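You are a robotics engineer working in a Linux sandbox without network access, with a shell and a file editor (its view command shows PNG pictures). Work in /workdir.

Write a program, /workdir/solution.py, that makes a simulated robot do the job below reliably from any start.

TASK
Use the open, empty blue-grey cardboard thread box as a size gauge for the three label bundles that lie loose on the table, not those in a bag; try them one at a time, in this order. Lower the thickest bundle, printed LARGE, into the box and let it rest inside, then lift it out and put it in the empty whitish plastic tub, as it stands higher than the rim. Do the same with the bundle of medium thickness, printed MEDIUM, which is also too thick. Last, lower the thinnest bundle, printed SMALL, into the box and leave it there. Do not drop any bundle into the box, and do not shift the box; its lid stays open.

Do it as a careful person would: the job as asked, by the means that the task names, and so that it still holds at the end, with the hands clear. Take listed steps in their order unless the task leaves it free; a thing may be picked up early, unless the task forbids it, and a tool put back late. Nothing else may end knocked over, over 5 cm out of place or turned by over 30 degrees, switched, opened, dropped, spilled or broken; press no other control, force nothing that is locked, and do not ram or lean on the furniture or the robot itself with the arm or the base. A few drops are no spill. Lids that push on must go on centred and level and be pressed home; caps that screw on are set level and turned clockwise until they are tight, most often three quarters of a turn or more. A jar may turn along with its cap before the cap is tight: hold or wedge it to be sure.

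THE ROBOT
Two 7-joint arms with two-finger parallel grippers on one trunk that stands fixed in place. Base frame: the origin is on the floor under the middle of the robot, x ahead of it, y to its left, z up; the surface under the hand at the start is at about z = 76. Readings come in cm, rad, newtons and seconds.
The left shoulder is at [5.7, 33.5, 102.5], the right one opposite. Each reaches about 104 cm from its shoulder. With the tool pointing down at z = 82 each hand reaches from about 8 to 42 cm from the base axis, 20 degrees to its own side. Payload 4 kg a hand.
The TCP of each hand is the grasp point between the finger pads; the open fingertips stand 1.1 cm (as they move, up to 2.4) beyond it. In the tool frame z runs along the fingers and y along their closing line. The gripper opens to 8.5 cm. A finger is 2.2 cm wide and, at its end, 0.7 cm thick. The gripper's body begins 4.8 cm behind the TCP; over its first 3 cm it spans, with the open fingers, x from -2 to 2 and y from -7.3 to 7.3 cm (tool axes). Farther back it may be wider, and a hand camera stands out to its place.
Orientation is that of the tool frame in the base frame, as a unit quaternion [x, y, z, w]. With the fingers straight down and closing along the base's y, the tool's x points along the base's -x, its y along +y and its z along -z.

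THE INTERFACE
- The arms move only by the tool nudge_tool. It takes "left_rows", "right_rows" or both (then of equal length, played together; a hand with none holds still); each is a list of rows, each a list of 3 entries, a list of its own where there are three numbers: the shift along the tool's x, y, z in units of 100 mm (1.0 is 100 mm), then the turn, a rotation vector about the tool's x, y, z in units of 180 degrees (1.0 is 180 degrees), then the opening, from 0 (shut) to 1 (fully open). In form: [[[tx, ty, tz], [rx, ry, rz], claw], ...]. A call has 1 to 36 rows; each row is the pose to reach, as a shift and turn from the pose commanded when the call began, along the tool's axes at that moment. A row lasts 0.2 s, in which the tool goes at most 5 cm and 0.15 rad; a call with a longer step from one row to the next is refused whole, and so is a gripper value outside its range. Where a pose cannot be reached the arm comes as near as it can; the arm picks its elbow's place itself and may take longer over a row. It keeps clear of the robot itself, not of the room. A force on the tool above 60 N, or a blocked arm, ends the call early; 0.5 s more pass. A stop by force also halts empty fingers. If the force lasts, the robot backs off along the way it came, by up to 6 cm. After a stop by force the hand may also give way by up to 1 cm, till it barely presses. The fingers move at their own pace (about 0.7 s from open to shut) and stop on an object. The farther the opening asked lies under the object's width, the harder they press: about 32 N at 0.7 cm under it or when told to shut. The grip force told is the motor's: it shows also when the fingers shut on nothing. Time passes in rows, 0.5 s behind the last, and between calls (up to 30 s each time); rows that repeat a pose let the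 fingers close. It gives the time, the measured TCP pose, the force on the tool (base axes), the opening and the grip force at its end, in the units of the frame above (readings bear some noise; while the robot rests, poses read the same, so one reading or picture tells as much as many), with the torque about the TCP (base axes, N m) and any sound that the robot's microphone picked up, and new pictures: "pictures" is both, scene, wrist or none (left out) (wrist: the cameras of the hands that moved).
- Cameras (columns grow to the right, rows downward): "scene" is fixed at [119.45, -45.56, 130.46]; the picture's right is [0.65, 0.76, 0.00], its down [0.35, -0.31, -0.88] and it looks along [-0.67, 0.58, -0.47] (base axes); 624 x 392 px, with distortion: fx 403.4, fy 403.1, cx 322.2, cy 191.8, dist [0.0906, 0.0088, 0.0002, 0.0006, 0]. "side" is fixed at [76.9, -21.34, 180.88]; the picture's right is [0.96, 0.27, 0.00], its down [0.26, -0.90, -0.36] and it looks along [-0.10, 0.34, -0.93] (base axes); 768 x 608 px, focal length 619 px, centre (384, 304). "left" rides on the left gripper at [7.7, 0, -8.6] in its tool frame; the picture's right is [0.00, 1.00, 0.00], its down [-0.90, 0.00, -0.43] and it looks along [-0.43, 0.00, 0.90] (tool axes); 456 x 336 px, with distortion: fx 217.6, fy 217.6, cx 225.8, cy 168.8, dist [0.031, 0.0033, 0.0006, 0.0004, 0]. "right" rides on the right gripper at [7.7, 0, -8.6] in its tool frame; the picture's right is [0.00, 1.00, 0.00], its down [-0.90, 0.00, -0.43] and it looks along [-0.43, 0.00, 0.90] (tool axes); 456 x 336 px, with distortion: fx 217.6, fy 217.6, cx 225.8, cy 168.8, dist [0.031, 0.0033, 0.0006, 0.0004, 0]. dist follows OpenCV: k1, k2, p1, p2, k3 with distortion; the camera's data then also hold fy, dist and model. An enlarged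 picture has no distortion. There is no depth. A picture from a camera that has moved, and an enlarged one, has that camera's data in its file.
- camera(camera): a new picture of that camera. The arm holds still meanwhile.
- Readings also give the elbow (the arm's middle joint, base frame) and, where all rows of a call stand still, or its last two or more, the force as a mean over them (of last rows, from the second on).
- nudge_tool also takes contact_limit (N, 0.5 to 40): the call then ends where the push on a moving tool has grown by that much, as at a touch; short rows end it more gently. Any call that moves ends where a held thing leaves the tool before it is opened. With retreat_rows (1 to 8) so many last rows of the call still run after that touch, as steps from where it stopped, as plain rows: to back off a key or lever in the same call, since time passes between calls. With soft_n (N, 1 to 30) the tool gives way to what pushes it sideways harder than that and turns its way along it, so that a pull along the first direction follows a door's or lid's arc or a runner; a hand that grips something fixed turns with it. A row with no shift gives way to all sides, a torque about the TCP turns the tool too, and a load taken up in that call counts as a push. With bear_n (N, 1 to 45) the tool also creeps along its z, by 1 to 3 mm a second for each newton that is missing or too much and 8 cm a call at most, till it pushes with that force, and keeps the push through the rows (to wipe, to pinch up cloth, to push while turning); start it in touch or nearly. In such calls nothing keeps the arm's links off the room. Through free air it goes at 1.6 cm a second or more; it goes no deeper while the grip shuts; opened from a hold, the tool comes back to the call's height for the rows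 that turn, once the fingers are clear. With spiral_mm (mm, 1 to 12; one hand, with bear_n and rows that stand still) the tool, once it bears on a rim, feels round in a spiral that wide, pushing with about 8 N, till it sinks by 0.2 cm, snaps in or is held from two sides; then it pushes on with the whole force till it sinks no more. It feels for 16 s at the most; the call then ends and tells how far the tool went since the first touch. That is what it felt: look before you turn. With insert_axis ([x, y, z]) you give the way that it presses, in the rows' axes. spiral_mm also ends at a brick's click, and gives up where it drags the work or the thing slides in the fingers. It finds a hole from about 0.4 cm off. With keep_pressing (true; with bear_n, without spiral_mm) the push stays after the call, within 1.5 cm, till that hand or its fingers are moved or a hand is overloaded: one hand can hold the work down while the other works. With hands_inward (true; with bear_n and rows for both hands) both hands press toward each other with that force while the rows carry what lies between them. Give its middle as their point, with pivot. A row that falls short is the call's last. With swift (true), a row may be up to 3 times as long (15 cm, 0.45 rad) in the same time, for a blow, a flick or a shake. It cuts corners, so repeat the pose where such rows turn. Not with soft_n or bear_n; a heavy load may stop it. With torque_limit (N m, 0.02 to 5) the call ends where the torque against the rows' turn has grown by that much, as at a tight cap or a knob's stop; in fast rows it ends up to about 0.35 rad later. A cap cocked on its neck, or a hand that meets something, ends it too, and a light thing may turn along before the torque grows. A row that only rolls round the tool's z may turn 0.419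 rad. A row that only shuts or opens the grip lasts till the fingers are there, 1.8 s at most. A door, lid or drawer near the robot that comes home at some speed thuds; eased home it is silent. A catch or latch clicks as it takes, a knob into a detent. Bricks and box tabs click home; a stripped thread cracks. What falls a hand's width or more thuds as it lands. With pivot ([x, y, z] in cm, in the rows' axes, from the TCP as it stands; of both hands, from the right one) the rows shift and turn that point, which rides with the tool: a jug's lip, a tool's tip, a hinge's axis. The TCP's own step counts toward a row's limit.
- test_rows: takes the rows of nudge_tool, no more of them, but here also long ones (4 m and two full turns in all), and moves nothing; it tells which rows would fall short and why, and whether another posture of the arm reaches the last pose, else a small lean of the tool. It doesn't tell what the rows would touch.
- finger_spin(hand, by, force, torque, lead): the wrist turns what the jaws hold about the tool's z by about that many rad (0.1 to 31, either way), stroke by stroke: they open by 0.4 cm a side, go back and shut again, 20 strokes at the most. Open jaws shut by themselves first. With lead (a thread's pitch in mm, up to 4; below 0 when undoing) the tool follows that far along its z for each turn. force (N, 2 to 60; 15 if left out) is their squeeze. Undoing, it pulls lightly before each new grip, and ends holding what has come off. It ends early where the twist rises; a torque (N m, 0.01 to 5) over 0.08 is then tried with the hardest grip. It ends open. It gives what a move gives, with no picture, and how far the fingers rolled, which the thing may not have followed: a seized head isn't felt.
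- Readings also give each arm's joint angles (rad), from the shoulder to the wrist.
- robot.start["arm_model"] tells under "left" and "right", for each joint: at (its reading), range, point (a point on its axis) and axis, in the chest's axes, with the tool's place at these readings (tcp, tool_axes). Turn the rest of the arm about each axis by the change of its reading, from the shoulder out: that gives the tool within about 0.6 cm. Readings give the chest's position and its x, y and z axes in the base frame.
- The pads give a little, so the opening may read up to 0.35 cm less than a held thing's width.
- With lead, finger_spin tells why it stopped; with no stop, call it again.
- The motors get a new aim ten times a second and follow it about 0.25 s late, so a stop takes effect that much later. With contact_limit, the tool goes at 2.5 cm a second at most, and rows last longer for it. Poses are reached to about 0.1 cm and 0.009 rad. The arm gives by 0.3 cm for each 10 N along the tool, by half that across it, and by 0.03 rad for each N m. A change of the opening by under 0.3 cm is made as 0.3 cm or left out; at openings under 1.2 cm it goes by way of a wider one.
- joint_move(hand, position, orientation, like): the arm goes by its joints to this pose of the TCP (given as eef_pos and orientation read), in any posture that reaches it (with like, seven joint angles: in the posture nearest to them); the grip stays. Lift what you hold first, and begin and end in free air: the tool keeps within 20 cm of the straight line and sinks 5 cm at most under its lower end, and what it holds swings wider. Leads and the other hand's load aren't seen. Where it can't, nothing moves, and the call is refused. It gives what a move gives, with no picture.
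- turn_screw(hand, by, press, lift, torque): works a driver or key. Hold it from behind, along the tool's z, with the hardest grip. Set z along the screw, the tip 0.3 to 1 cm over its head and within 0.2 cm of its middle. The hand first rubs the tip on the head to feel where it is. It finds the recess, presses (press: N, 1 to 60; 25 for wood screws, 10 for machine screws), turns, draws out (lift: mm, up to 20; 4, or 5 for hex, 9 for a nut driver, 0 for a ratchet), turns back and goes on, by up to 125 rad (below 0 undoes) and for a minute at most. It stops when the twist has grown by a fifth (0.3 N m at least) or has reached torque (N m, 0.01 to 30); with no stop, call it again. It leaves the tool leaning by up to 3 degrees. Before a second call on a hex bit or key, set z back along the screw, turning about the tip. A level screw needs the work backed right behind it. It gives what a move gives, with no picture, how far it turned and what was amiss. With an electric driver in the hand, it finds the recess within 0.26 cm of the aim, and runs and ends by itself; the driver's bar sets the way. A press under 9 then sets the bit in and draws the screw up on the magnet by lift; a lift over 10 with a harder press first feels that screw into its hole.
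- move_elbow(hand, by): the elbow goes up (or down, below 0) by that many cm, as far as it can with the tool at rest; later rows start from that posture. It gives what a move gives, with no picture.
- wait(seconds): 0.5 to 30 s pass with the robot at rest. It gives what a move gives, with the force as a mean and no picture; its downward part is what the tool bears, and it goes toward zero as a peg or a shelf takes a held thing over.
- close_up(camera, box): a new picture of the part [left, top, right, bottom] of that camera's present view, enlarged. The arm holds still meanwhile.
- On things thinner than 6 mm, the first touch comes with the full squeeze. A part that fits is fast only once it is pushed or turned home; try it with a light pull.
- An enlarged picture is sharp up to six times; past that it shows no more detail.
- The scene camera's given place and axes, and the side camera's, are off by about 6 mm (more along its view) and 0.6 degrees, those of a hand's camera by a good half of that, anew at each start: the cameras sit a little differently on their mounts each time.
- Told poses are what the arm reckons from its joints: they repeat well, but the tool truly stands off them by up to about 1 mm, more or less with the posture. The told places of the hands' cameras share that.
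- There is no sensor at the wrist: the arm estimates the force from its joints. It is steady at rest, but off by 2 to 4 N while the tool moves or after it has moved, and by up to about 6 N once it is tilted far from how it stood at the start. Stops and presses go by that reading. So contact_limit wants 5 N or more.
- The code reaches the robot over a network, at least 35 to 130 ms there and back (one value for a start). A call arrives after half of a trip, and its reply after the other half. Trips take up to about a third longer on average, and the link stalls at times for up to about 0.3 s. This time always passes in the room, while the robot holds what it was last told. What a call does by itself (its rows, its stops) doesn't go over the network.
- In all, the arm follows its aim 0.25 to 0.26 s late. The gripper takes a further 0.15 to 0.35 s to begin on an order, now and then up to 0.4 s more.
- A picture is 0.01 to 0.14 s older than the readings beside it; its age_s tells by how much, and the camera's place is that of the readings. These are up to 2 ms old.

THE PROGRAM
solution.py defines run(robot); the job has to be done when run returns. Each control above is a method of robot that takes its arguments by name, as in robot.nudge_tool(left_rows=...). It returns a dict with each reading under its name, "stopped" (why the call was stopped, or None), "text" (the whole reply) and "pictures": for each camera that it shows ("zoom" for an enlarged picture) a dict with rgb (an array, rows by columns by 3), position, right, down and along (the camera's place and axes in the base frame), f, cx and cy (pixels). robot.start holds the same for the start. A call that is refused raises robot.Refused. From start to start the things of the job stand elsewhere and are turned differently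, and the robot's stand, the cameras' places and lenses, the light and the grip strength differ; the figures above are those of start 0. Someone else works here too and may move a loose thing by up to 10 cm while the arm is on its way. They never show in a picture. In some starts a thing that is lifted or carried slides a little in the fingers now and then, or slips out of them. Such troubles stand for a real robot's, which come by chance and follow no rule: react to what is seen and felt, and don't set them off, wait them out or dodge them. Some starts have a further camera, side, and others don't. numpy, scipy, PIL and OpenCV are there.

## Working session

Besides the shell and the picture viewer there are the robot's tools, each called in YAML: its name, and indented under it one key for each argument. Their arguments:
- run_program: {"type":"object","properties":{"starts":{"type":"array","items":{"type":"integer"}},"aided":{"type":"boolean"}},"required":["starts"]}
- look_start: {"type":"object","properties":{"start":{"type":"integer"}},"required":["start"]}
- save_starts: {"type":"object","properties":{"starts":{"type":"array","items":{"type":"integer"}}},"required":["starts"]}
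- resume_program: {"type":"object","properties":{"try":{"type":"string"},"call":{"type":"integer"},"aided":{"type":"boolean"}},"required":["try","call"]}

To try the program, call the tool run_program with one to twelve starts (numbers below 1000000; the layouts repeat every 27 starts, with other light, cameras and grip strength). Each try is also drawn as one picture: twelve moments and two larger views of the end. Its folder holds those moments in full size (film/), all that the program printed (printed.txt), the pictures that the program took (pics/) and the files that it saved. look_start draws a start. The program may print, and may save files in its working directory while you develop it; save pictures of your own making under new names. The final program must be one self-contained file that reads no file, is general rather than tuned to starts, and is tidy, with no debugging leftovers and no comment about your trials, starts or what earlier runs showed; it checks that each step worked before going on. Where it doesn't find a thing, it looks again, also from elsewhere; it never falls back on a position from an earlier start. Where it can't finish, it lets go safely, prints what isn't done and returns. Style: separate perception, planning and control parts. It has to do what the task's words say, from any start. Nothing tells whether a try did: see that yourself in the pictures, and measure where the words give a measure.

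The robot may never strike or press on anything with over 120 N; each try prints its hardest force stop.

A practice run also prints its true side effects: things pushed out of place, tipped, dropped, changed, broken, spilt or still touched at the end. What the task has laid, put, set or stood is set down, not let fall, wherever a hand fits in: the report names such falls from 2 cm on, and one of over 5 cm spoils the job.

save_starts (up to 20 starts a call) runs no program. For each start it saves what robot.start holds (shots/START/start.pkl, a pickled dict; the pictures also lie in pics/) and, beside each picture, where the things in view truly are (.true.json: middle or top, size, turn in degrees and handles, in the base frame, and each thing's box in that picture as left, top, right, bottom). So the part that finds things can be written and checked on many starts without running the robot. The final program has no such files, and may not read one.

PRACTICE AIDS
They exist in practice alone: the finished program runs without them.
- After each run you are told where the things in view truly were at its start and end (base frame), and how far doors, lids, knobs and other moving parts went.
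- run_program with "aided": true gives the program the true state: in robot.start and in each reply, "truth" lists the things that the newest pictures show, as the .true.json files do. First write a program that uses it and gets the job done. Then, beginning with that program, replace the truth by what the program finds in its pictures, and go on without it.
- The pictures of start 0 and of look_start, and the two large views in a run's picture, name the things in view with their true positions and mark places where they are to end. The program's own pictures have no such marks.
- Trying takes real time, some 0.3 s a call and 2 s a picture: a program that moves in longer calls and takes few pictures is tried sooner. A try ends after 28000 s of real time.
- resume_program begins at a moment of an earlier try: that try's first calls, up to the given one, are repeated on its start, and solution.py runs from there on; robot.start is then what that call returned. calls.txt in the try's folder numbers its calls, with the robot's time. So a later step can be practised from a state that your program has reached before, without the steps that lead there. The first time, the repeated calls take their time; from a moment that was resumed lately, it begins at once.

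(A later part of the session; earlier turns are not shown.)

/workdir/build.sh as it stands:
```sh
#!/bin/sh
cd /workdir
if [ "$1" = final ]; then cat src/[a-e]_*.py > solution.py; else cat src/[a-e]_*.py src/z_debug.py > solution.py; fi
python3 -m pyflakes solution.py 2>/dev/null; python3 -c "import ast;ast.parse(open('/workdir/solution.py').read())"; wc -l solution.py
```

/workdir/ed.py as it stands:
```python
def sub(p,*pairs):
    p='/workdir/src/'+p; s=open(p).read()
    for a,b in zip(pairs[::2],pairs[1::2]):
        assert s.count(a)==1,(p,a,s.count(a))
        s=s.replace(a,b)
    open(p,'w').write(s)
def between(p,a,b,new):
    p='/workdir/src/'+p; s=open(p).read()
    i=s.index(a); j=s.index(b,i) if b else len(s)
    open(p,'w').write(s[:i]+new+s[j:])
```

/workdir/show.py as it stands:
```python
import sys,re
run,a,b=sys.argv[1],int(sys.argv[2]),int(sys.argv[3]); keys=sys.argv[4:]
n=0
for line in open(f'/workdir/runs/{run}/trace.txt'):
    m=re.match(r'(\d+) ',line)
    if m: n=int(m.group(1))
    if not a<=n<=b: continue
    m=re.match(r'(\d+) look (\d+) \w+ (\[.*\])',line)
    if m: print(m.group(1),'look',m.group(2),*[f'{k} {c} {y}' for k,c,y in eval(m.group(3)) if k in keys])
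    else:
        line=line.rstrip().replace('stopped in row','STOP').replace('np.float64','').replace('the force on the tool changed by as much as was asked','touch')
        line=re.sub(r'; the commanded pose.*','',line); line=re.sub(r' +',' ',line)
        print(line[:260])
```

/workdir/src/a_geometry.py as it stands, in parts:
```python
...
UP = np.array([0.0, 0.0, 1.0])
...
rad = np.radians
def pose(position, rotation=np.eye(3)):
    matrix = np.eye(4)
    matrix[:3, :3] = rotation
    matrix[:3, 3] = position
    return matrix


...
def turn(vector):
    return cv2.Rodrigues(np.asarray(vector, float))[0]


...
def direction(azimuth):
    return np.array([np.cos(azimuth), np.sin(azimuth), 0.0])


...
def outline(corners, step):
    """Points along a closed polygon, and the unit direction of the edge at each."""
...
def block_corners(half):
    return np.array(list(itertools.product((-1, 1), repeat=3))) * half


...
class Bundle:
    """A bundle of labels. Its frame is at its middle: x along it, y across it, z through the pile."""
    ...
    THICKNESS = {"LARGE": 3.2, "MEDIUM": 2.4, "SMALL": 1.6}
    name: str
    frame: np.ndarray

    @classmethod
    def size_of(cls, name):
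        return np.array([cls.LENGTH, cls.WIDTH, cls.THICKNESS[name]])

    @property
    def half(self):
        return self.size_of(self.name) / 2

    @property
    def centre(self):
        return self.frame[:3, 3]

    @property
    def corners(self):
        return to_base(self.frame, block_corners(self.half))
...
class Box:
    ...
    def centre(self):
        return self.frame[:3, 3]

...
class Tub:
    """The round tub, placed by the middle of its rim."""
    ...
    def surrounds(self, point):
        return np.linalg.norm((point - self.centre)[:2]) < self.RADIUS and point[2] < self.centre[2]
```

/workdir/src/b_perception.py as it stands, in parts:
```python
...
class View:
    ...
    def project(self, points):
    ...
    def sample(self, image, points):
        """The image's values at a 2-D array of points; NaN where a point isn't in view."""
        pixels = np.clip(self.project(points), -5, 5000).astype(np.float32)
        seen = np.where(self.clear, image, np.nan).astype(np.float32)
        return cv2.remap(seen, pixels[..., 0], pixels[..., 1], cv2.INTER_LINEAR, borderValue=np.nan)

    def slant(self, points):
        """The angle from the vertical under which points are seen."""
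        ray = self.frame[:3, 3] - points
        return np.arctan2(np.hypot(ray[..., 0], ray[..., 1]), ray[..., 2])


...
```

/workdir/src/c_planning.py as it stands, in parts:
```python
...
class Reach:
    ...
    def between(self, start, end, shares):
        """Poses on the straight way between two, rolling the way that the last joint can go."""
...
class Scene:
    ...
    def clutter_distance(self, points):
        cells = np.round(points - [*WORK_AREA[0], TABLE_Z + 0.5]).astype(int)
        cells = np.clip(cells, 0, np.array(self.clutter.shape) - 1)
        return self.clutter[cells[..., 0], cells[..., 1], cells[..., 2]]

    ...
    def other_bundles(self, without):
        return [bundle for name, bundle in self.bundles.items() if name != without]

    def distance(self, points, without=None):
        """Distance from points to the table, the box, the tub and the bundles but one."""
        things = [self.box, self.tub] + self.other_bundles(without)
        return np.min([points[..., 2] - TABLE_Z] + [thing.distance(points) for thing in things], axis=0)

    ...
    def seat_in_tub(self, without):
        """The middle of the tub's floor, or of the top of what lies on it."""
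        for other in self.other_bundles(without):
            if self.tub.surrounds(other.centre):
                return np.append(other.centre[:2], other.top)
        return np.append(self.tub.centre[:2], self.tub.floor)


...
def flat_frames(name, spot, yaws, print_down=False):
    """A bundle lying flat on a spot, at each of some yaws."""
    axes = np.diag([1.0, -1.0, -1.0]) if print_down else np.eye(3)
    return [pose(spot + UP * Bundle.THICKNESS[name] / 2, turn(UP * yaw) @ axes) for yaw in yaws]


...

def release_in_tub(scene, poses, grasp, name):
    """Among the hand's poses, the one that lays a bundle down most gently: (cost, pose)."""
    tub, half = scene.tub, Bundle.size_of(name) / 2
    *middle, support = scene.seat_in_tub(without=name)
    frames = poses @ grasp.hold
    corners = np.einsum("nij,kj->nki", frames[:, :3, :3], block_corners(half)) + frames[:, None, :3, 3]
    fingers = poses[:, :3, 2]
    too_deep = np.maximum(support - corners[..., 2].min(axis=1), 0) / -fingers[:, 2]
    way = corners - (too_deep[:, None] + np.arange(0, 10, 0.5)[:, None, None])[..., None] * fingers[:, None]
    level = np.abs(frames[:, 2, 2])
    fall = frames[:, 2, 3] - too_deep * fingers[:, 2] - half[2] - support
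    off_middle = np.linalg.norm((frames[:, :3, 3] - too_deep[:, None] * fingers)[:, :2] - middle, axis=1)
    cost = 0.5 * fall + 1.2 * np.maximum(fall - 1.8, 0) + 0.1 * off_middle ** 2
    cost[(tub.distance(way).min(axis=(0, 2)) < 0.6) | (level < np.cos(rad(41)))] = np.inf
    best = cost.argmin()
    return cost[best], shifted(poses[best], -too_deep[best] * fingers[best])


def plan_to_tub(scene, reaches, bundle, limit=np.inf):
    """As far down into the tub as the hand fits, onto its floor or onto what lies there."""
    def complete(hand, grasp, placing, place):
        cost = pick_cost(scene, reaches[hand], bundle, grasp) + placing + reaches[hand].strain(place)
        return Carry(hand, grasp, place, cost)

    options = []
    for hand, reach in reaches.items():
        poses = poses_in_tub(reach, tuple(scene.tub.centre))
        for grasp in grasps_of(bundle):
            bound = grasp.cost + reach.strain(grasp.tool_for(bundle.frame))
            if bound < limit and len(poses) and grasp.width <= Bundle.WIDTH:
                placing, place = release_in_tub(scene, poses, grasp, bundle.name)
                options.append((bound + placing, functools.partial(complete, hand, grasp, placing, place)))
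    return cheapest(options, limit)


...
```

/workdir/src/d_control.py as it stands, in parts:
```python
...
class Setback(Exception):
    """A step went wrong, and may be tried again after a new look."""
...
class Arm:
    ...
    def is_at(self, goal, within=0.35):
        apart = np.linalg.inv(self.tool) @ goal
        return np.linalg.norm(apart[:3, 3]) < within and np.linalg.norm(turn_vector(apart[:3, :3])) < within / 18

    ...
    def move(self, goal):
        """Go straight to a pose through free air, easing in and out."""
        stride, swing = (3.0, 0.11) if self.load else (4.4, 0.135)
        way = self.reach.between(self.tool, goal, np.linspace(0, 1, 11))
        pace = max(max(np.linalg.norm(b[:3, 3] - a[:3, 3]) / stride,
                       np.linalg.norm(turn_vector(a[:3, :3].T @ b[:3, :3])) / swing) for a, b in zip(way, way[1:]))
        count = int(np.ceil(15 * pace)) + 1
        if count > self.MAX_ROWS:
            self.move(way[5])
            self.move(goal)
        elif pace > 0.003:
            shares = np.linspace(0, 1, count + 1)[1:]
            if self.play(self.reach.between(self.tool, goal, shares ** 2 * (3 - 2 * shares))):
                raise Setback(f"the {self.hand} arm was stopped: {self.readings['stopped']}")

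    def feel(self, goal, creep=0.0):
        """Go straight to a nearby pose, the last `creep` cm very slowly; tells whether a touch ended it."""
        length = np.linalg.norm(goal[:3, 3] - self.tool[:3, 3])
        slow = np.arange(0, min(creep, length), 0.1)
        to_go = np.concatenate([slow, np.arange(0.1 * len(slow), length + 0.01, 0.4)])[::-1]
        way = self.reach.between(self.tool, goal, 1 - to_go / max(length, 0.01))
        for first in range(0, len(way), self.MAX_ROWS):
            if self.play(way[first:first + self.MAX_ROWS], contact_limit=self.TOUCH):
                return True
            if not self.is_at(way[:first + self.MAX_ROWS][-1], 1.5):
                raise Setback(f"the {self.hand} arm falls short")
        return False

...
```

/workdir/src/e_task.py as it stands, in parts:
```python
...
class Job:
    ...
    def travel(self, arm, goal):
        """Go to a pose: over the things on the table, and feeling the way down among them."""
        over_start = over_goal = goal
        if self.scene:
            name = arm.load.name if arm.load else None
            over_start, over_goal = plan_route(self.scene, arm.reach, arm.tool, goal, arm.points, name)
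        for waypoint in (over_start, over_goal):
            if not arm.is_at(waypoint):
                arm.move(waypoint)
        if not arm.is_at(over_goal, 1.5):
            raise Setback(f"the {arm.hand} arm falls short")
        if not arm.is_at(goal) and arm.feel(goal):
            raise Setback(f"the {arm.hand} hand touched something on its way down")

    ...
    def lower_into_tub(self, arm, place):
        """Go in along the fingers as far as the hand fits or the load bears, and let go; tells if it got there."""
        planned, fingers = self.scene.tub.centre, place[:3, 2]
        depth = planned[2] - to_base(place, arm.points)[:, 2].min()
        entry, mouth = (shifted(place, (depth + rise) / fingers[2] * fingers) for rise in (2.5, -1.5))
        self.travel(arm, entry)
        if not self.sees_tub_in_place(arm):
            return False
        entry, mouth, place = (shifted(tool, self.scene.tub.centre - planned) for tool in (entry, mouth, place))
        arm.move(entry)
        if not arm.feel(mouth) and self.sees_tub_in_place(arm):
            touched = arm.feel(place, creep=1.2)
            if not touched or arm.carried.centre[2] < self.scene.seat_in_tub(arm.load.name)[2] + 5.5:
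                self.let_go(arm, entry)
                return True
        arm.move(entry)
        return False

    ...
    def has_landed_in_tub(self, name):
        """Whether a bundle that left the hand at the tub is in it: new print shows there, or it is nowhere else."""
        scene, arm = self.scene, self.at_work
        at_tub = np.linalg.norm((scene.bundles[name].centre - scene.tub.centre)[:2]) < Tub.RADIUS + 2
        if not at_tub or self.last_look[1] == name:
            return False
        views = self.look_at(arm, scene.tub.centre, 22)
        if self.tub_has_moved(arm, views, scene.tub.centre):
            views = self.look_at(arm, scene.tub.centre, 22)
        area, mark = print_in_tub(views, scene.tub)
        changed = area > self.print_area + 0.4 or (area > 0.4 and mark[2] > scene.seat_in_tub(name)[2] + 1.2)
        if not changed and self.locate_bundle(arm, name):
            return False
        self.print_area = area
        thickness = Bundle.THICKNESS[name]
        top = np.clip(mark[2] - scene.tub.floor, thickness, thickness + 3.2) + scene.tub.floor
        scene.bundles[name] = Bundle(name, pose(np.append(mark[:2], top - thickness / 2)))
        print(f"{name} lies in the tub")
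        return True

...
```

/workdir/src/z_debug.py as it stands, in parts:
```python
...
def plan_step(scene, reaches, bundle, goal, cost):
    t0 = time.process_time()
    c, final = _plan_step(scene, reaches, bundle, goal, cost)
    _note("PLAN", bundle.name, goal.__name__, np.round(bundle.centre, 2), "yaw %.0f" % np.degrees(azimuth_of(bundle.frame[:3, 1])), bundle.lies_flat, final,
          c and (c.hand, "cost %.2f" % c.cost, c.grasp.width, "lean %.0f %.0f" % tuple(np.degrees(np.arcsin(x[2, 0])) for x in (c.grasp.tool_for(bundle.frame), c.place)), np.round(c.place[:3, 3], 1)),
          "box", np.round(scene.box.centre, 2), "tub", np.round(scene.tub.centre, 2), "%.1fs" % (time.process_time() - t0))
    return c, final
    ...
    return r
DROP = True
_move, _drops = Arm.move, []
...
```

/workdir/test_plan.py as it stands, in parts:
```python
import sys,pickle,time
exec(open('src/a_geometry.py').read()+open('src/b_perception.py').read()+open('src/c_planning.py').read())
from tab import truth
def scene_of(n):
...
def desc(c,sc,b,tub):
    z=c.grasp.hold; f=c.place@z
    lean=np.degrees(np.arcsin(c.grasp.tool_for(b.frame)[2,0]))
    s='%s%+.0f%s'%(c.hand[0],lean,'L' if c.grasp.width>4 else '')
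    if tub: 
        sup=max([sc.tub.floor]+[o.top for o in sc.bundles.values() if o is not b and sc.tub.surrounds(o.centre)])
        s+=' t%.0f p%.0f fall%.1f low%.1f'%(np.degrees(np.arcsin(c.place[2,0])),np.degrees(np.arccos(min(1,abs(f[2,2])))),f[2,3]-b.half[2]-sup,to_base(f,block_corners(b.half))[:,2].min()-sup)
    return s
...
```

```bash
cd /workdir
grep -h TUBFIT runs/015_start*/trace.txt | tr '\n' ' ' | sed 's/TUBFIT//g; s/  */ /g' | cut -c1-1500; echo; grep -E "PLAN|PRINT" runs/015_start20/trace.txt | sed 's/np.float64//g; s/box \[.*//' | cut -c1-170; python3 show.py 015_start20 280 320 MEDIUM LARGE | sed 's/ J \[[^]]*\] lb [0-9.]*//' | cut -c1-160
```

```text
 [0.01 0.06 0.11] [-0.01 0.01 0.02] [-0. 0. 0.] [0. 0.01 0.03] [-0.13 -0.04 -0.14] [0. 0. 0.] [ 0.01 -0.01 -0.01] [-0. 0. 0.] [-0.04 -0.03 -0.03] [-0. -0. 0.02] [-0.02 -0.04 -0.02] [-0.03 0.02 0.03] [-0.1 0.21 -0.05] [-0.01 0.03 0.01] [-0.03 -0.07 -0.14] [-0. 0.03 0.04] [ 0.03 0. -0.02] [-0.04 -0.03 0.05] [-0.01 0.09 -0.12] [-0.04 -0.01 0.02] [-0.03 0.06 -0.1 ] [-0.03 0.01 0.04] [-0.02 0.01 -0.11] [ 0.01 0.02 -0. ] [ 0.01 -0.01 -0.03] [-0.02 0.02 0.06] [ 0.01 0.01 -0.05] [-0. -0.01 -0. ] [ 0.03 0.02 -0.1 ] [-0.02 -0.02 0.04] 

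PRINT (0.0, array([76.40098168,  3.01276324, 87.90012574]))
PLAN LARGE plan_to_
PLAN LARGE plan_to_tub [ 76.78 -19.88  83.29] yaw 107 True True ('right', 'cost 2.08', (3.5), 'lean 8 20', array([78.5,  4. , 82.8])) 
PRINT (0.0, array([76.36495829,  2.95292488, 87.94167795]))
PLAN MEDIUM plan_to_
PLAN MEDIUM plan_to_tub [ 76.73 -19.88  82.91] yaw 92 True True ('right', 'cost 0.50', (3.5), 'lean 7 15', array([75.9,  2.7, 86.1])) 
PRINT ((1.12), array([77.01285431,  2.50261722, 79.6968567 ]))
PLAN SMALL plan_to_
PLAN SMALL plan_to_
280 look 80 LARGE [76.8, 6.2, 78.0] 172.0 MEDIUM [76.8, -19.8, 88.1] -89.0
281 t457 r lay_in_box/set_down/feel 33 [ 74.71 -19.9 84.52] err 1.33 0.4 gap 3.51 F [0.6, -0.8, 0.9] STOP 25 (right hand): touch
282 t458 r set_down/let_go/set_opening 1 [ 74.66 -19.9 84.47] err 0.07 0.5 gap 4.41 F [2.2, -0.5, -0.1]
283 t460 r let_go/move/move 3 [ 74.61 -19.83 89.74] err 0.11 0.0 gap 4.41 F [1.2, -1.1, 1.0]
285 t464 r travel/move/move 2 [ 74.58 -19.93 91.27] err 0.11 0.0 gap 4.41 F [1.0, -0.9, 1.1]
286 t465 r travel/move/move 5 [ 68.73 -13.69 98.77] err 0.03 0.3 gap 4.41 F [0.5, -1.9, -1.0]
288 look 81 LARGE [76.8, 6.2, 78.0] 172.0 MEDIUM [76.8, -19.8, 82.8] -89.0
289 t468 r travel/move/move 4 [ 74.27 -20.26 99.01] err 0.07 0.3 gap 4.41 F [1.1, -0.4, -0.4]
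291 look 82 LARGE [76.8, 6.2, 78.0] 172.0 MEDIUM [76.8, -19.8, 82.8] -89.0
292 t471 r travel/move/move 4 [ 71.66 -28.57 98.72] err 0.08 0.5 gap 4.41 F [0.9, -1.2, 0.7]
294 look 83 LARGE [76.8, 6.2, 78.0] 172.0 MEDIUM [76.8, -19.8, 82.8] -89.0
PLAN MEDIUM plan_to_tub [ 76.73 -19.88 82.91] yaw 92 True True ('right', 'cost 0.50', (3.5), 'lean 7 15', array([75.9, 2.7, 86.1])) box [ 76.58 -19.88 83.77] tu
295 t474 r advance/pick/set_opening 1 [ 71.65 -28.57 98.72] err 0.00 0.0 gap 4.73 F [0.8, -1.2, 0.7]
296 t477 r travel/move/move 5 [ 76.57 -19.92 92.66] err 0.11 0.3 gap 4.73 F [0.3, -0.9, -0.1]
297 t479 r pick/travel/feel 8 [ 76.53 -19.92 89.52] err 0.05 0.4 gap 4.73 F [0.7, -0.7, 0.0]
299 look 84 LARGE [76.8, 6.2, 78.0] 172.0 MEDIUM [76.8, -19.8, 82.8] -89.0
300 t483 r advance/pick/feel 13 [ 76.53 -19.89 84.5 ] err 0.06 0.3 gap 4.73 F [-0.1, -0.7, 1.4]
301 t485 r pick/grip/set_opening 1 [ 76.53 -19.89 84.51] err 0.01 0.1 gap 3.51 F [0.0, -0.6, 1.6]
302 t486 r pick/move/move 4 [ 76.59 -19.89 89.59] err 0.05 0.1 gap 3.51 F [2.4, -0.2, -1.3]
303 t488 r travel/move/move 4 [ 76.51 -19.88 94.04] err 0.09 0.1 gap 3.51 F [1.2, 0.2, -0.6]
304 t490 r travel/move/move 12 [74.2 1.79 94.22] err 0.15 0.5 gap 3.51 F [1.9, -0.2, -1.0]
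305 t491 r lower_into_tub/travel/feel 2 [74.16 1.77 93.59] err 0.05 0.3 gap 3.51 F [-1.1, -0.7, -0.2]
307 look 85 LARGE [76.8, 6.2, 78.0] 172.0 MEDIUM [74.6, 2.0, 91.9] -63.0
TUBFIT [-0.1 0.21 -0.05]
308 t494 r lower_into_tub/move/move 2 [74.04 1.96 93.54] err 0.05 0.5 gap 3.51 F [1.2, -0.8, -0.8]
309 t496 r lay_in_tub/lower_into_tub/feel 11 [74.94 2.57 89.6 ] err 0.09 0.3 gap 3.51 F [1.3, -1.1, -0.3]
311 look 86 LARGE [76.8, 6.2, 78.0] 172.0 MEDIUM [75.4, 2.8, 87.9] -63.0
TUBFIT [-0.01 0.03 0.01]
312 t502 r lay_in_tub/lower_into_tub/feel 19 [75.77 2.86 86. ] err 0.10 0.3 gap 3.51 F [2.4, 0.1, -0.5]
313 t503 r lower_into_tub/let_go/set_opening 1 [75.86 2.94 86.01] err 0.12 0.0 gap 4.41 F [2.1, -1.4, -0.5]
314 t504 r let_go/move/move 4 [74.05 1.98 93.55] err 0.04 0.3 gap 4.41 F [0.5, -1.9, -0.9]
315 t507 r travel/move/move 5 [73.77 -4.95 98.72] err 0.17 0.2 gap 4.41 F [2.7, -1.7, 0.5]
317 look 87 LARGE [76.8, 6.2, 78.0] 172.0 MEDIUM [78.6, 0.9, 78.1] -139.0
318 t509 r travel/move/move 4 [69.21 -0.49 98.14] err 0.07 0.2 gap 4.41 F [1.7, -2.2, 0.4]
320 look 88 LARGE [76.8, 6.2, 78.0] 172.0 MEDIUM [78.6, 0.9, 78.1] -139.0
```

```bash
cd /workdir && cat > a_tmp.py <<'E'
from ed import *
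between('c_planning.py','def release_in_tub(','def plan_to_tub(','''def release_in_tub(scene, poses, grasp, name):
    """Among the hand's poses, the one on the way to which a bundle is laid down most gently: (cost, pose)."""
    tub, half = scene.tub, Bundle.size_of(name) / 2
    *middle, support = scene.seat_in_tub(without=name)
    frames, fingers = poses @ grasp.hold, poses[:, :3, 2]
    corners = np.einsum("nij,kj->nki", frames[:, :3, :3], block_corners(half)) + frames[:, None, :3, 3]
    too_deep = np.maximum(support - corners[..., 2].min(axis=1), 0) / -fingers[:, 2]
    released = frames[:, :3, 3] - too_deep[:, None] * fingers
    fall = released[:, 2] - half[2] - support
    cost = 0.5 * fall + 1.2 * np.maximum(fall - 1.8, 0) + 0.1 * np.sum((released[:, :2] - middle) ** 2, axis=1)
    way = np.array([corners - back * fingers[:, None] for back in np.arange(0, 10, 0.5)])
    cost[(tub.distance(way).min(axis=(0, 2)) < 0.6) | (np.abs(frames[:, 2, 2]) < np.cos(rad(41)))] = np.inf
    return cost.min(), poses[cost.argmin()]


''')
sub('e_task.py','touched = arm.feel(place, creep=1.2)','touched = arm.feel(place, creep=3.0)',
'''        thickness = Bundle.THICKNESS[name]
        top = np.clip(mark[2] - scene.tub.floor, thickness, thickness + 3.2) + scene.tub.floor
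        scene.bundles[name] = Bundle(name, pose(np.append(mark[:2], top - thickness / 2)))
''','''        on_floor = np.append(mark[:2], scene.tub.floor)
        scene.bundles[name] = Bundle(name, flat_frames(name, on_floor, [0])[0])
''')
sub('z_debug.py','DROP = True','DROP = False')
E
python3 a_tmp.py && ./build.sh && timeout 500 python3 test_plan.py 0 9 14 19 22 23 24 25
cat > mc_plan.py <<'E'
from test_plan import *
rng=np.random.default_rng(int(sys.argv[1]))
def chain(sc,R,names):
    out='';worst=0
    for nm in names:
        out+=' | '+nm[0]+':'
        for goal in (plan_to_box,plan_to_tub)[:1 if nm=='SMALL' else 2]:
            for k in range(3):
                b=sc.bundles[nm]
                c,done=plan_step(sc,R,b,goal,1.2+2*k)
                if c is None: return out+' NONE',99
                worst=max(worst,c.cost)
                out+=' '+desc(c,sc,b,done and goal is plan_to_tub)+(';' if done else '>')
                f=c.place@c.grasp.hold
                if done and goal is plan_to_tub: f=pose([f[0,3],f[1,3],sc.tub.floor+b.half[2]])
                sc.bundles[nm]=Bundle(nm,f)
                if done: break
    return out,worst
ring=np.array([direction(a) for a in np.linspace(0,6.28,24)])
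for it in range(int(sys.argv[2])):
    n=int(rng.integers(26)); sc,R=scene_of(n)
    what=rng.choice(['LARGE','MEDIUM','SMALL','tub'])
    for _ in range(100):
        d=rng.uniform(5,10)*direction(rng.uniform(0,6.3))
        if what=='tub':
            t=Tub(sc.tub.centre+d); pts=np.vstack([t.centre+7.3*ring-z*UP for z in (0,3,6,9,11)])
            room=min([sc.box.distance(pts).min(),sc.clutter_distance(pts).min()]+[np.linalg.norm((b.corners-t.centre)[:,:2],axis=1).min()-7.3 for b in sc.bundles.values()])
            if room>1: sc.tub=t; pos=t.centre; break
        else:
            b=sc.bundles[what]; b=Bundle(what,pose(b.centre+d,turn(UP*rng.uniform(-.5,.5))@b.frame[:3,:3]))
            pts=outline(b.corners[[1,3,7,5]],0.5)[0]; pts=np.vstack([pts+z*UP for z in (0,3,6,9)])
            room=min([x.distance(pts).min() for x in [sc.box,sc.tub]+sc.other_bundles(what)]+[sc.clutter_distance(pts).min()])
            if room>1 and not sc.tub.surrounds(b.centre) and b.centre[0]>30: sc.bundles[what]=b; pos=b.centre; break
    out,worst=chain(sc,R,list(Bundle.THICKNESS))
    print('BAD' if worst>6 else 'ok',n,what,np.round(pos[:2],1),'room %.1f worst %.1f'%(room,worst),out,flush=True)
E
(timeout 1500 python3 mc_plan.py 1 300 > v/mc1.txt 2>&1 &) ; (timeout 1500 python3 mc_plan.py 2 300 > v/mc2.txt 2>&1 &); sleep 420; cat v/mc1.txt v/mc2.txt | cut -d' ' -f1 | sort | uniq -c; grep -h BAD v/mc?.txt | cut -c1-200
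```

```text
1591 solution.py
0  | L: r+22; r+15> l-7 t10 p18 fall1.4 low0.7; | M: r+15; r+15> l+7 t10 p2 fall0.2 low0.1; | S: r+15; 2s
9  | L: r+8; r+8 t15 p8 fall1.8 low1.5; | M: r+7; r+15 t15 p0 fall0.1 low0.1; | S: r+8; 1s
14  | L: r+7; r+8> l+0 t5 p5 fall1.6 low1.3; | M: r+7; r+8 t20 p13 fall0.5 low-0.1; | S: r+8; 1s
19  | L: r+8; r+8> l-7 t20 p27 fall1.8 low0.7; | M: r+15; r+8> l+7 t20 p12 fall0.5 low-0.1; | S: r+7; 2s
22  | L: r+15; r+15> l-7 t25 p32 fall2.2 low0.9; | M: r+15; r+15> l+7 t25 p18 fall0.7 low-0.0; | S: r+15; 2s
23  | L: r+15; r+15> l-7 t30 p37 fall2.8 low1.4; | M: r+15; r+15> l-7 t30 p37 fall1.5 low0.1; | S: r+15; 2s
24  | L: r+23L> r+15; r+15> l+0 t10 p10 fall1.4 low0.9; | M: r+15; r+15 t25 p10 fall0.8 low0.3; | S: r+15; 3s
25  | L: r+15; r+15> l+0 t10 p10 fall1.4 low0.9; | M: r+15; r+15> l+7 t10 p2 fall0.2 low0.1; | S: r+15; 2s
     28 BAD
    388 ok
BAD 3 tub [91.   3.6] room 6.0 worst 6.5  | L: r+15; r+15> l+0 t40 p40 fall4.3 low2.9; | M: r+15; r+15> l+0 t40 p40 fall1.9 low0.3; | S: r+15;
BAD 23 tub [94.7 18.9] room 21.9 worst 6.6  | L: r+15; r+15> l+0 t40 p40 fall4.3 low2.9; | M: r+15; r+15> l+0 t40 p40 fall1.9 low0.3; | S: r+15;
BAD 3 MEDIUM [41.3  8.6] room 10.2 worst 6.2  | L: r+15; r+15> l+7 t35 p27 fall3.7 low2.5; | M: r+15; r+15> l+0 t40 p40 fall1.9 low0.3; | S: r+15;
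BAD 3 tub [94.8  4.8] room 7.1 worst 9.6  | L: r+15; r+15> l+7 t45 p37 fall6.3 low5.0; | M: r+15; r+15> l+7 t45 p37 fall3.9 low2.4; | S: r+15;
BAD 6 tub [91.8 10.5] room 17.1 worst 6.4  | L: r+8; r+8> l+0 t40 p40 fall4.3 low2.9; | M: r+8; r+8> l+0 t40 p40 fall1.9 low0.3; | S: r+8;
BAD 3 MEDIUM [38.  15.7] room 15.6 worst 6.2  | L: r+15; r+15> l+7 t35 p27 fall3.7 low2.5; | M: r+15; r+15> l+0 t40 p40 fall1.9 low0.3; | S: r+15;
BAD 3 LARGE [56.4  3.7] room 9.5 worst 6.2  | L: r+15; r+15> l+7 t35 p27 fall3.7 low2.5; | M: r+15; r+15> l+0 t40 p40 fall1.9 low0.3; | S: r+15;
BAD 3 LARGE [49.6 -4.4] room 2.7 worst 6.2  | L: r+15; r+15> l+7 t35 p27 fall3.7 low2.5; | M: r+15; r+15> l+0 t40 p40 fall1.9 low0.3; | S: r+15;
BAD 21 tub [93.8 10. ] room 12.6 worst 8.2  | L: r+7; r+8> l+15 t45 p30 fall5.3 low4.1; | M: r+8; r+8> l+7 t45 p37 fall2.7 low1.3; | S: r+15;
BAD 3 SMALL [30.9 -9.9] room 3.1 worst 6.2  | L: r+15; r+15> l+7 t35 p27 fall3.7 low2.5; | M: r+15; r+15> l+0 t40 p40 fall1.9 low0.3; | S: r+22;
BAD 22 tub [95.6 16.7] room 24.0 worst 8.2  | L: r+15; r+15> l+15 t45 p30 fall5.3 low4.1; | M: r+15; r+15> l+7 t45 p38 fall2.7 low1.3; | S: r+15;
BAD 3 SMALL [43.4 -3.9] room 5.9 worst 6.2  | L: r+15; r+15> l+7 t35 p27 fall3.7 low2.5; | M: r+15; r+15> l+0 t40 p40 fall1.9 low0.3; | S: r+15;
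BAD 1 tub [92.4  2.5] room 13.8 worst 8.3  | L: r+15; r+15> l+15 t45 p30 fall5.3 low4.1; | M: r+15; r+15> l+7 t45 p37 fall2.7 low1.3; | S: r+15;
BAD 3 SMALL [43.  -4.2] room 5.9 worst 6.2  | L: r+15; r+15> l+7 t35 p27 fall3.7 low2.5; | M: r+15; r+15> l+0 t40 p40 fall1.9 low0.3; | S: r+15;
BAD 3 MEDIUM [44.5  8.4] room 8.2 worst 6.2  | L: r+15; r+15> l+7 t35 p27 fall3.7 low2.5; | M: r+15; r+15> l+0 t40 p40 fall1.9 low0.3; | S: r+15;
BAD 23 tub [98.3 10.5] room 18.0 worst 13.3  | L: r+15; r+15> l+45 t45 p0 fall7.1 low7.1; | M: r+15; r+15> l+7 t45 p37 fall4.6 low3.1; | S: r+15;
BAD 22 tub [93.4 14.6] room 21.9 worst 6.5  | L: r+15; r+15> l+0 t40 p40 fall4.3 low2.9; | M: r+15; r+15> l+0 t40 p40 fall1.9 low0.3; | S: r+15;
BAD 17 tub [90.1 -0. ] room 7.5 worst 7.9  | L: l+0> r+15; r+15 t40 p25 fall4.6 low3.6; | M: r-15> r+15; r+15 t40 p25 fall3.2 low2.1; | S: r+15;
BAD 7 tub [95.1  6. ] room 18.5 worst 9.6  | L: r+15; r+15> l+7 t45 p38 fall6.3 low5.0; | M: r+15; r+15> l+7 t45 p38 fall3.9 low2.4; | S: r+15;
BAD 3 MEDIUM [51.5 18. ] room 13.8 worst 6.2  | L: r+15; r+15> l+7 t35 p27 fall3.7 low2.5; | M: r+15; r+15> l+0 t40 p40 fall1.9 low0.3; | S: r+15;
BAD 3 SMALL [31.3 -8.2] room 4.6 worst 6.2  | L: r+15; r+15> l+7 t35 p27 fall3.7 low2.5; | M: r+15; r+15> l+0 t40 p40 fall1.9 low0.3; | S: r+15;
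BAD 3 tub [94.1  5.3] room 7.7 worst 9.2  | L: r+15; r+15> l+7 t40 p32 fall6.3 low5.0; | M: r+15; r+15> l+7 t45 p37 fall2.7 low1.3; | S: r+15;
BAD 12 tub [65.6  9.5] room 2.1 worst 99.0  | L: NONE
BAD 6 tub [96.8 15.4] room 24.1 worst 10.0  | L: r+8; r+8> l+7 t40 p32 fall6.3 low5.0; | M: r+8; r+8> l+7 t45 p37 fall3.7 low2.2; | S: r+8;
BAD 12 tub [65.3 -1.5] room 1.5 worst 99.0  | L: NONE
BAD 3 LARGE [49.   3.9] room 6.4 worst 6.2  | L: r+15; r+15> l+7 t35 p27 fall3.7 low2.5; | M: r+15; r+15> l+0 t40 p40 fall1.9 low0.3; | S: r+15;
BAD 3 LARGE [48.9 -1.2] room 6.6 worst 6.2  | L: r+15; r+15> l+7 t35 p27 fall3.7 low2.5; | M: r+15; r+15> l+0 t40 p40 fall1.9 low0.3; | S: r+15;
BAD 3 tub [97.1 20. ] room 22.4 worst 8.3  | L: r+15; r+15> l+15 t45 p30 fall5.3 low4.1; | M: r+15; r+15> l+7 t45 p37 fall2.7 low1.3; | S: r+15;
```

```bash
cd /workdir && pkill -f mc_plan.py
./build.sh final; awk 'length>120{print FILENAME": "FNR": "length": "$0}' src/[a-e]_*.py; python3 - <<'E'
import ast,re
s=open('/workdir/solution.py').read()
t=ast.parse(s)
names=[n.name for n in ast.walk(t) if isinstance(n,(ast.FunctionDef,ast.ClassDef))]+re.findall(r'\b[A-Z][A-Z_]{2,}\b',s)
print([n for n in set(names) if len(re.findall(r'\b'+n+r'\b',s))<2])
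E
python3 -m pyflakes --version
```

```text
1511 solution.py
src/a_geometry.py: 112: 121:         ((-1.1, 1.1), [(face, tip), (face + 0.7, tip), (face + 1.3, tip - 0.7), (face + 1.3, tip - 4), (face, tip - 4)]),
src/b_perception.py: 293: 123:             pixels = [((view.project(moved[index]) - edge) * normal).sum(axis=1) for view, index, edge, normal, _ in edges]
src/b_perception.py: 377: 123:         maps = np.array([np.where(view.slant(points) < rad(40), view.sample(view.blue, points), np.nan) for view in views])
src/c_planning.py: 336: 133:     awkward = np.max([np.abs(np.linalg.norm((table - reach.shoulder)[..., :2], axis=-1) - 60) for reach in reaches.values()], axis=0)
src/c_planning.py: 337: 123:     score = np.minimum(room, 13) - 0.6 * np.maximum(awkward - 7, 0) - 0.08 * np.linalg.norm(table - bundle.centre, axis=-1)
src/e_task.py: 102: 124:             missing = [name for name in Bundle.THICKNESS if name not in bundles] + ["box"] * (not box) + ["tub"] * (not tub)
['BORDER_REPLICATE', 'INTER_LINEAR', 'TCP', 'TM_CCOEFF_NORMED']
python3.13: No module named pyflakes
```

```bash
cd /workdir && cat > a_tmp.py <<'E'
from ed import *
sub('a_geometry.py',
'''        ((-1.1, 1.1), [(face, tip), (face + 0.7, tip), (face + 1.3, tip - 0.7), (face + 1.3, tip - 4), (face, tip - 4)]),
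''','''        ((-1.1, 1.1), [(face, tip), (face + 0.7, tip), (face + 1.3, tip - 0.7),
                       (face + 1.3, tip - 4), (face, tip - 4)]),
''')
sub('b_perception.py',
'''            pixels = [((view.project(moved[index]) - edge) * normal).sum(axis=1) for view, index, edge, normal, _ in edges]
''','''            pixels = [((view.project(moved[index]) - edge) * normal).sum(axis=1)
                      for view, index, edge, normal, _ in edges]
''',
'''        maps = np.array([np.where(view.slant(points) < rad(40), view.sample(view.blue, points), np.nan) for view in views])
''','''        maps = [np.where(view.slant(points) < rad(40), view.sample(view.blue, points), np.nan) for view in views]
''')
sub('c_planning.py',
'''    awkward = np.max([np.abs(np.linalg.norm((table - reach.shoulder)[..., :2], axis=-1) - 60) for reach in reaches.values()], axis=0)
    score = np.minimum(room, 13) - 0.6 * np.maximum(awkward - 7, 0) - 0.08 * np.linalg.norm(table - bundle.centre, axis=-1)
''','''    radii = np.array([np.linalg.norm((table - reach.shoulder)[..., :2], axis=-1) for reach in reaches.values()])
    awkward = np.maximum(np.abs(radii - 60).max(axis=0) - 7, 0)
    score = np.minimum(room, 13) - 0.6 * awkward - 0.08 * np.linalg.norm(table - bundle.centre, axis=-1)
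''',
'''    tub, half = scene.tub, Bundle.size_of(name) / 2
    *middle''','''    if not len(poses):
        return np.inf, None
    tub, half = scene.tub, Bundle.size_of(name) / 2
    *middle''',
'if bound < limit and len(poses) and grasp.width','if bound < limit and grasp.width')
sub('d_control.py',
'''            self.move(way[5])
            self.move(goal)
''','''            self.move(way[5])
            self.expect_at(way[5], 4)
            self.move(goal)
''',
'''            if not self.is_at(way[:first + self.MAX_ROWS][-1], 1.5):
                raise Setback(f"the {self.hand} arm falls short")
''','''            self.expect_at(way[:first + self.MAX_ROWS][-1])
''',
'''    @property
    def is_wound_up(self):
''','''    def expect_at(self, goal, within=1.5):
        if not self.is_at(goal, within):
            raise Setback(f"the {self.hand} arm falls short")

    @property
    def is_wound_up(self):
''')
sub('e_task.py',
'''        if not arm.is_at(over_goal, 1.5):
            raise Setback(f"the {arm.hand} arm falls short")
''','''        arm.expect_at(over_goal)
''',
'''            missing = [name for name in Bundle.THICKNESS if name not in bundles] + ["box"] * (not box) + ["tub"] * (not tub)
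''','''            found = {"box": box, "tub": tub, **bundles}
            missing = [name for name in ("box", "tub", *Bundle.THICKNESS) if not found.get(name)]
''')
E
python3 a_tmp.py && ./build.sh final && awk 'length>120' solution.py && grep -n -i -E "truth|debug|trace|pickle|open\(|start[ _]?[0-9]" solution.py; cp solution.py v/final_1.py
```

```text
1520 solution.py
174:        return Bundle(self.name, max((self.frame @ flip for flip in flips), key=lambda f: np.trace(f.T @ other.frame)))
```

run_program:
  starts: [40,41,42,43,44,45,46,47,48,49]

```text
start 40: the program ran to its end; ended at 399 s after 243 calls; force stops 0; side effects: none; picture: runs/016_start40/film.png
truly, at the start (base frame, cm): bundle of 200 LARGE labels middle [49.1, 3.7, 77.6], turned 51.0 degrees; top thread box middle [76.6, -14.8, 82.4], turned -89.0 degrees; spare tub middle [77.3, 4.0, 81.9], turned 152.0 degrees; bundle of 150 MEDIUM labels middle [42.8, 18.4, 77.2], turned 149.0 degrees; bundle of 100 SMALL labels middle [35.5, -3.2, 76.8], turned -138.0 degrees; ribbon end of the tied rolls middle [32.5, -26.1, 83.7], its own corners [[37.2, -22.5, 82.7], [27.2, -24.4, 80.8], [26.7, -23.9, 84.2], [37.2, -22.5, 86.2]], 53% lying open; tied label rolls middle [31.7, -21.3, 81.6], turned -90.0 degrees; care label middle [47.5, -22.7, 79.5], its own corners [[50.3, -20.9, 79.4], [47.1, -19.4, 79.4], [44.7, -24.4, 79.6], [47.9, -25.9, 79.7]], 100% lying open; size label middle [47.7, -19.8, 78.7], its own corners [[50.7, -21.1, 78.9], [50.1, -17.6, 78.4], [44.7, -18.7, 78.1], [45.3, -22.0, 78.8]], 100% lying open; care label middle [47.5, -19.8, 78.6], its own corners [[46.4, -22.9, 78.9], [49.8, -22.1, 79.1], [48.7, -16.7, 78.2], [45.3, -17.5, 78.0]], 100%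 lying open; care label middle [44.9, -21.4, 78.5], its own corners [[42.2, -23.0, 77.5], [44.8, -24.7, 78.8], [47.7, -19.9, 79.4], [44.9, -18.2, 78.0]], 100% lying open; size label middle [44.8, -18.8, 78.3], its own corners [[46.2, -15.7, 78.3], [42.8, -16.4, 77.2], [43.5, -21.8, 78.6], [46.8, -21.1, 79.4]], 100% lying open; care label middle [49.4, -24.1, 79.4], its own corners [[51.0, -21.2, 79.1], [47.5, -21.3, 79.3], [47.7, -26.9, 79.8], [51.2, -26.8, 79.5]], 100% lying open; size label middle [44.4, -17.3, 78.1], its own corners [[41.5, -16.0, 77.1], [42.0, -19.5, 77.6], [47.3, -18.5, 79.0], [46.8, -15.1, 78.6]], 100% lying open; care label middle [50.8, -21.9, 79.1], its own corners [[54.0, -22.7, 78.9], [53.0, -19.3, 79.0], [47.6, -21.0, 79.3], [48.6, -24.3, 79.3]], 100% lying open; care label middle [45.6, -14.6, 78.1], its own corners [[42.7, -16.1, 77.5], [45.5, -17.9, 78.4], [48.5, -13.2, 78.6], [45.7, -11.3, 77.8]], 100% lying open
truly, at the end (base frame, cm): bundle of 200 LARGE labels middle [78.2, 3.0, 78.0], turned 71.0 degrees; top thread box middle [76.7, -14.7, 82.4], turned -89.0 degrees; spare tub middle [77.3, 4.0, 81.9], turned 152.0 degrees; bundle of 150 MEDIUM labels middle [79.7, 6.1, 79.4], turned 152.0 degrees; bundle of 100 SMALL labels middle [76.5, -14.6, 82.4], turned 106.0 degrees; fourth label of the ribbon middle [43.1, -45.7, 80.9], its own corners [[41.0, -43.7, 80.1], [40.5, -47.2, 80.1], [45.3, -47.8, 80.3], [45.7, -44.3, 80.3]], 99% lying open; label tub middle [52.3, -39.2, 81.9], turned -90.0 degrees; concrete weight middle [43.2, 41.1, 78.6], turned -90.0 degrees; label roll middle [43.1, -45.7, 78.7], turned -97.0 degrees; ribbon end of the tied rolls middle [32.5, -26.1, 83.7], its own corners [[37.2, -22.5, 82.7], [27.2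, -24.4, 80.8], [26.7, -23.9, 84.2], [37.2, -22.5, 86.2]], 53% lying open; third label of the ribbon middle [45.2, -46.0, 77.8], its own corners [[45.8, -44.3, 80.3], [45.4, -47.8, 80.3], [43.2, -47.5, 76.0], [43.7, -44.1, 76.0]], 54% lying open; second label of the ribbon middle [40.6, -45.4, 76.0], its own corners [[43.6, -44.1, 76.0], [43.2, -47.5, 76.0], [37.6, -46.8, 76.0], [38.0, -43.4, 76.0]], 100% lying open; size label middle [49.7, -40.1, 76.5], its own corners [[50.2, -36.9, 76.6], [47.0, -38.2, 76.5], [49.2, -43.4, 76.5], [52.4, -42.0, 76.5]], 100% lying open; care label middle [45.9, -27.8, 78.6], its own corners [[49.0, -27.1, 79.7], [46.5, -24.7, 79.5], [42.9, -28.5, 77.4], [45.4, -30.9, 77.7]], 100% lying open; brand label middle [43.3, -31.4, 77.1], its own corners [[40.2, -30.6, 76.3], [41.4, -33.9, 76.1], [46.4, -32.1, 77.9], [45.2, -28.9, 78.2]], 100% lying open; size label middle [48.1, -30.2, 78.0], its own corners [[45.0, -31.2, 77.6], [47.8, -33.0, 76.4], [51.2, -29.1, 78.3], [48.5, -27.4, 79.9]], 100% lying open
truly, parts that move: top thread box lid turns from 0 (shut) to 150 (open) degrees: 150 at the start, 150 to 150 on the way, 150 at the end; middle thread box lid turns from 0 (shut) to 150 (open) degrees: -0 at the start, -0 to -0 on the way, -0 at the end; bottom thread box lid turns from 0 (shut) to 150 (open) degrees: -0 at the start, -0 to -0 on the way, -0 at the end
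LARGE rests in the box, its top 1.1 cm above the rim
LARGE lies in the tub
MEDIUM rests in the box, its top 0.4 cm above the rim
MEDIUM lies in the tub
SMALL rests in the box, its top 0.4 cm below the rim
Done: LARGE and MEDIUM are in the tub, SMALL is in the box

start 41: the program ran to its end; ended at 443 s after 260 calls; force stops 0; side effects: none; picture: runs/016_start41/film.png
truly, at the start (base frame, cm): bundle of 200 LARGE labels middle [51.9, -0.2, 77.6], turned -86.0 degrees; top thread box middle [76.6, -19.8, 82.4], turned -89.0 degrees; spare tub middle [73.6, 11.3, 81.9], turned 166.0 degrees; bundle of 150 MEDIUM labels middle [42.2, 23.8, 77.2], turned -14.0 degrees; bundle of 100 SMALL labels middle [33.3, -6.2, 76.8], turned 125.0 degrees; ribbon end of the tied rolls middle [32.5, -31.1, 83.7], its own corners [[37.2, -27.5, 82.7], [27.2, -29.4, 80.8], [26.7, -28.9, 84.2], [37.2, -27.5, 86.2]], 53% lying open; tied label rolls middle [31.7, -26.3, 81.6], turned -90.0 degrees; care label middle [47.5, -27.7, 79.5], its own corners [[50.3, -25.9, 79.4], [47.1, -24.4, 79.4], [44.7, -29.4, 79.6], [47.9, -30.9, 79.7]], 100% lying open; care label middle [44.9, -26.4, 78.5], its own corners [[42.2, -28.0, 77.5], [44.8, -29.7, 78.8], [47.7, -24.9, 79.4], [44.9, -23.2, 78.0]], 100% lying open; size label middle [44.8, -23.8, 78.3], its own corners [[46.2, -20.7, 78.3], [42.8, -21.4, 77.2], [43.5, -26.8, 78.6], [46.8, -26.1, 79.4]], 100% lying open; size label middle [47.7, -24.8, 78.7], its own corners [[50.7, -26.1, 78.9], [50.1, -22.6, 78.4], [44.7, -23.7, 78.1], [45.3, -27.0, 78.8]], 100% lying open; size label middle [44.4, -22.3, 78.1], its own corners [[41.5, -21.0, 77.1], [42.0, -24.5, 77.6], [47.3, -23.5, 79.0], [46.8, -20.1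, 78.6]], 100% lying open; care label middle [47.5, -24.8, 78.6], its own corners [[46.4, -27.9, 78.9], [49.8, -27.1, 79.1], [48.7, -21.7, 78.2], [45.3, -22.5, 78.0]], 100% lying open; care label middle [45.6, -19.6, 78.1], its own corners [[42.7, -21.1, 77.5], [45.5, -22.9, 78.4], [48.5, -18.2, 78.6], [45.7, -16.3, 77.8]], 100% lying open; care label middle [44.9, -20.5, 77.9], its own corners [[44.2, -17.3, 77.5], [41.9, -19.8, 76.8], [45.6, -23.7, 78.4], [47.9, -21.2, 79.0]], 100% lying open; size label middle [46.8, -18.9, 78.2], its own corners [[43.9, -17.5, 77.3], [44.3, -21.0, 77.8], [49.7, -20.3, 79.0], [49.3, -16.8, 78.7]], 100% lying open
truly, at the end (base frame, cm): bundle of 200 LARGE labels middle [74.4, 11.0, 78.0], turned -108.0 degrees; top thread box middle [76.8, -19.7, 82.4], turned -89.0 degrees; spare tub middle [73.6, 11.3, 81.9], turned 166.0 degrees; bundle of 150 MEDIUM labels middle [75.1, 12.3, 80.8], turned -57.0 degrees; bundle of 100 SMALL labels middle [76.7, -19.7, 82.4], turned 106.0 degrees; ribbon end of the tied rolls middle [32.5, -31.1, 83.7], its own corners [[37.2, -27.5, 82.7], [27.2, -29.4, 80.8], [26.7, -28.9, 84.2], [37.2, -27.5, 86.2]], 53% lying open; fourth label of the ribbon middle [43.1, -50.7, 80.9], its own corners [[40.9, -48.7, 80.1], [40.5, -52.2, 80.1], [45.3, -52.8, 80.3], [45.7, -49.3, 80.3]], 99% lying open; label tub middle [52.3, -44.2, 81.9], turned -90.0 degrees; concrete weight middle [43.2, 36.1, 78.6], turned -90.0 degrees; label roll middle [43.1, -50.7, 78.7], turned -97.0 degrees; care label middle [45.9, -32.8, 78.6], its own corners [[49.0, -32.1, 79.7], [46.5, -29.7, 79.5], [42.9, -33.5, 77.4], [45.4, -35.9, 77.7]], 100% lying open; size label middle [48.1, -35.2, 78.0], its own corners [[45.0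, -36.2, 77.6], [47.8, -38.0, 76.4], [51.2, -34.1, 78.3], [48.5, -32.4, 79.9]], 100% lying open; brand label middle [43.3, -36.4, 77.1], its own corners [[40.2, -35.6, 76.3], [41.4, -38.9, 76.1], [46.4, -37.1, 77.9], [45.2, -33.9, 78.2]], 100% lying open; third label of the ribbon middle [45.2, -51.0, 77.8], its own corners [[45.8, -49.3, 80.3], [45.3, -52.8, 80.3], [43.2, -52.5, 76.0], [43.7, -49.1, 76.0]], 54% lying open; brand label middle [41.8, -35.4, 76.8], its own corners [[43.6, -38.2, 76.9], [45.0, -35.1, 77.8], [40.1, -32.6, 76.7], [38.6, -35.7, 76.1]], 100% lying open; care label middle [49.4, -29.1, 79.4], its own corners [[51.0, -26.2, 79.1], [47.5, -26.3, 79.3], [47.7, -31.9, 79.8], [51.2, -31.8, 79.5]], 100% lying open
truly, parts that move: middle thread box lid turns from 0 (shut) to 150 (open) degrees: -0 at the start, -0 to -0 on the way, -0 at the end; top thread box lid turns from 0 (shut) to 150 (open) degrees: 150 at the start, 150 to 150 on the way, 150 at the end; bottom thread box lid turns from 0 (shut) to 150 (open) degrees: -0 at the start, -0 to -0 on the way, -0 at the end
LARGE rests in the box, its top 1.2 cm above the rim
LARGE lies in the tub
MEDIUM rests in the box, its top 0.4 cm above the rim
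MEDIUM lies in the tub
SMALL rests in the box, its top 0.5 cm below the rim
Done: LARGE and MEDIUM are in the tub, SMALL is in the box

start 42: the program ran to its end; ended at 568 s after 338 calls; force stops 0; side effects: none; picture: runs/016_start42/film.png
truly, at the start (base frame, cm): bundle of 200 LARGE labels middle [65.4, -0.5, 77.6], turned -2.0 degrees; top thread box middle [76.6, -19.8, 82.4], turned -89.0 degrees; spare tub middle [79.7, 12.1, 81.9], turned 32.0 degrees; bundle of 150 MEDIUM labels middle [51.0, 24.2, 77.2], turned -132.0 degrees; bundle of 100 SMALL labels middle [35.3, 17.1, 76.8], turned 125.0 degrees; ribbon end of the tied rolls middle [32.5, -31.1, 83.7], its own corners [[37.2, -27.5, 82.7], [27.2, -29.4, 80.8], [26.7, -28.9, 84.2], [37.2, -27.5, 86.2]], 53% lying open; tied label rolls middle [31.7, -26.3, 81.6], turned -90.0 degrees; care label middle [45.6, -19.6, 78.1], its own corners [[42.7, -21.1, 77.5], [45.5, -22.9, 78.4], [48.5, -18.2, 78.6], [45.7, -16.3, 77.8]], 100% lying open; size label middle [46.8, -18.9, 78.2], its own corners [[43.9, -17.5, 77.3], [44.3, -21.0, 77.8], [49.7, -20.3, 79.0], [49.3, -16.8, 78.7]], 100% lying open; size label middle [44.4, -22.3, 78.1], its own corners [[41.5, -21.0, 77.1], [42.0, -24.5, 77.6], [47.3, -23.5, 79.0], [46.8, -20.1, 78.6]], 100% lying open; care label middle [44.9, -20.5, 77.9], its own corners [[44.2, -17.3, 77.5], [41.9, -19.8, 76.8], [45.6, -23.7, 78.4], [47.9, -21.2, 79.0]], 100% lying open; size label middle [47.7, -24.8, 78.7], its own corners [[50.7, -26.1, 78.9], [50.1, -22.6, 78.4], [44.7, -23.7, 78.1], [45.3, -27.0, 78.8]], 100% lying open; size label middle [44.8, -23.8, 78.3], its own corners [[46.2, -20.7, 78.3], [42.8, -21.4, 77.2], [43.5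, -26.8, 78.6], [46.8, -26.1, 79.4]], 100% lying open; care label middle [47.5, -27.7, 79.5], its own corners [[50.3, -25.9, 79.4], [47.1, -24.4, 79.4], [44.7, -29.4, 79.6], [47.9, -30.9, 79.7]], 100% lying open; care label middle [47.2, -18.4, 78.0], its own corners [[50.2, -17.2, 78.5], [47.5, -15.1, 77.8], [44.1, -19.5, 77.6], [46.8, -21.6, 78.3]], 100% lying open; care label middle [47.5, -24.8, 78.6], its own corners [[46.4, -27.9, 78.9], [49.8, -27.1, 79.1], [48.7, -21.7, 78.2], [45.3, -22.5, 78.0]], 100% lying open
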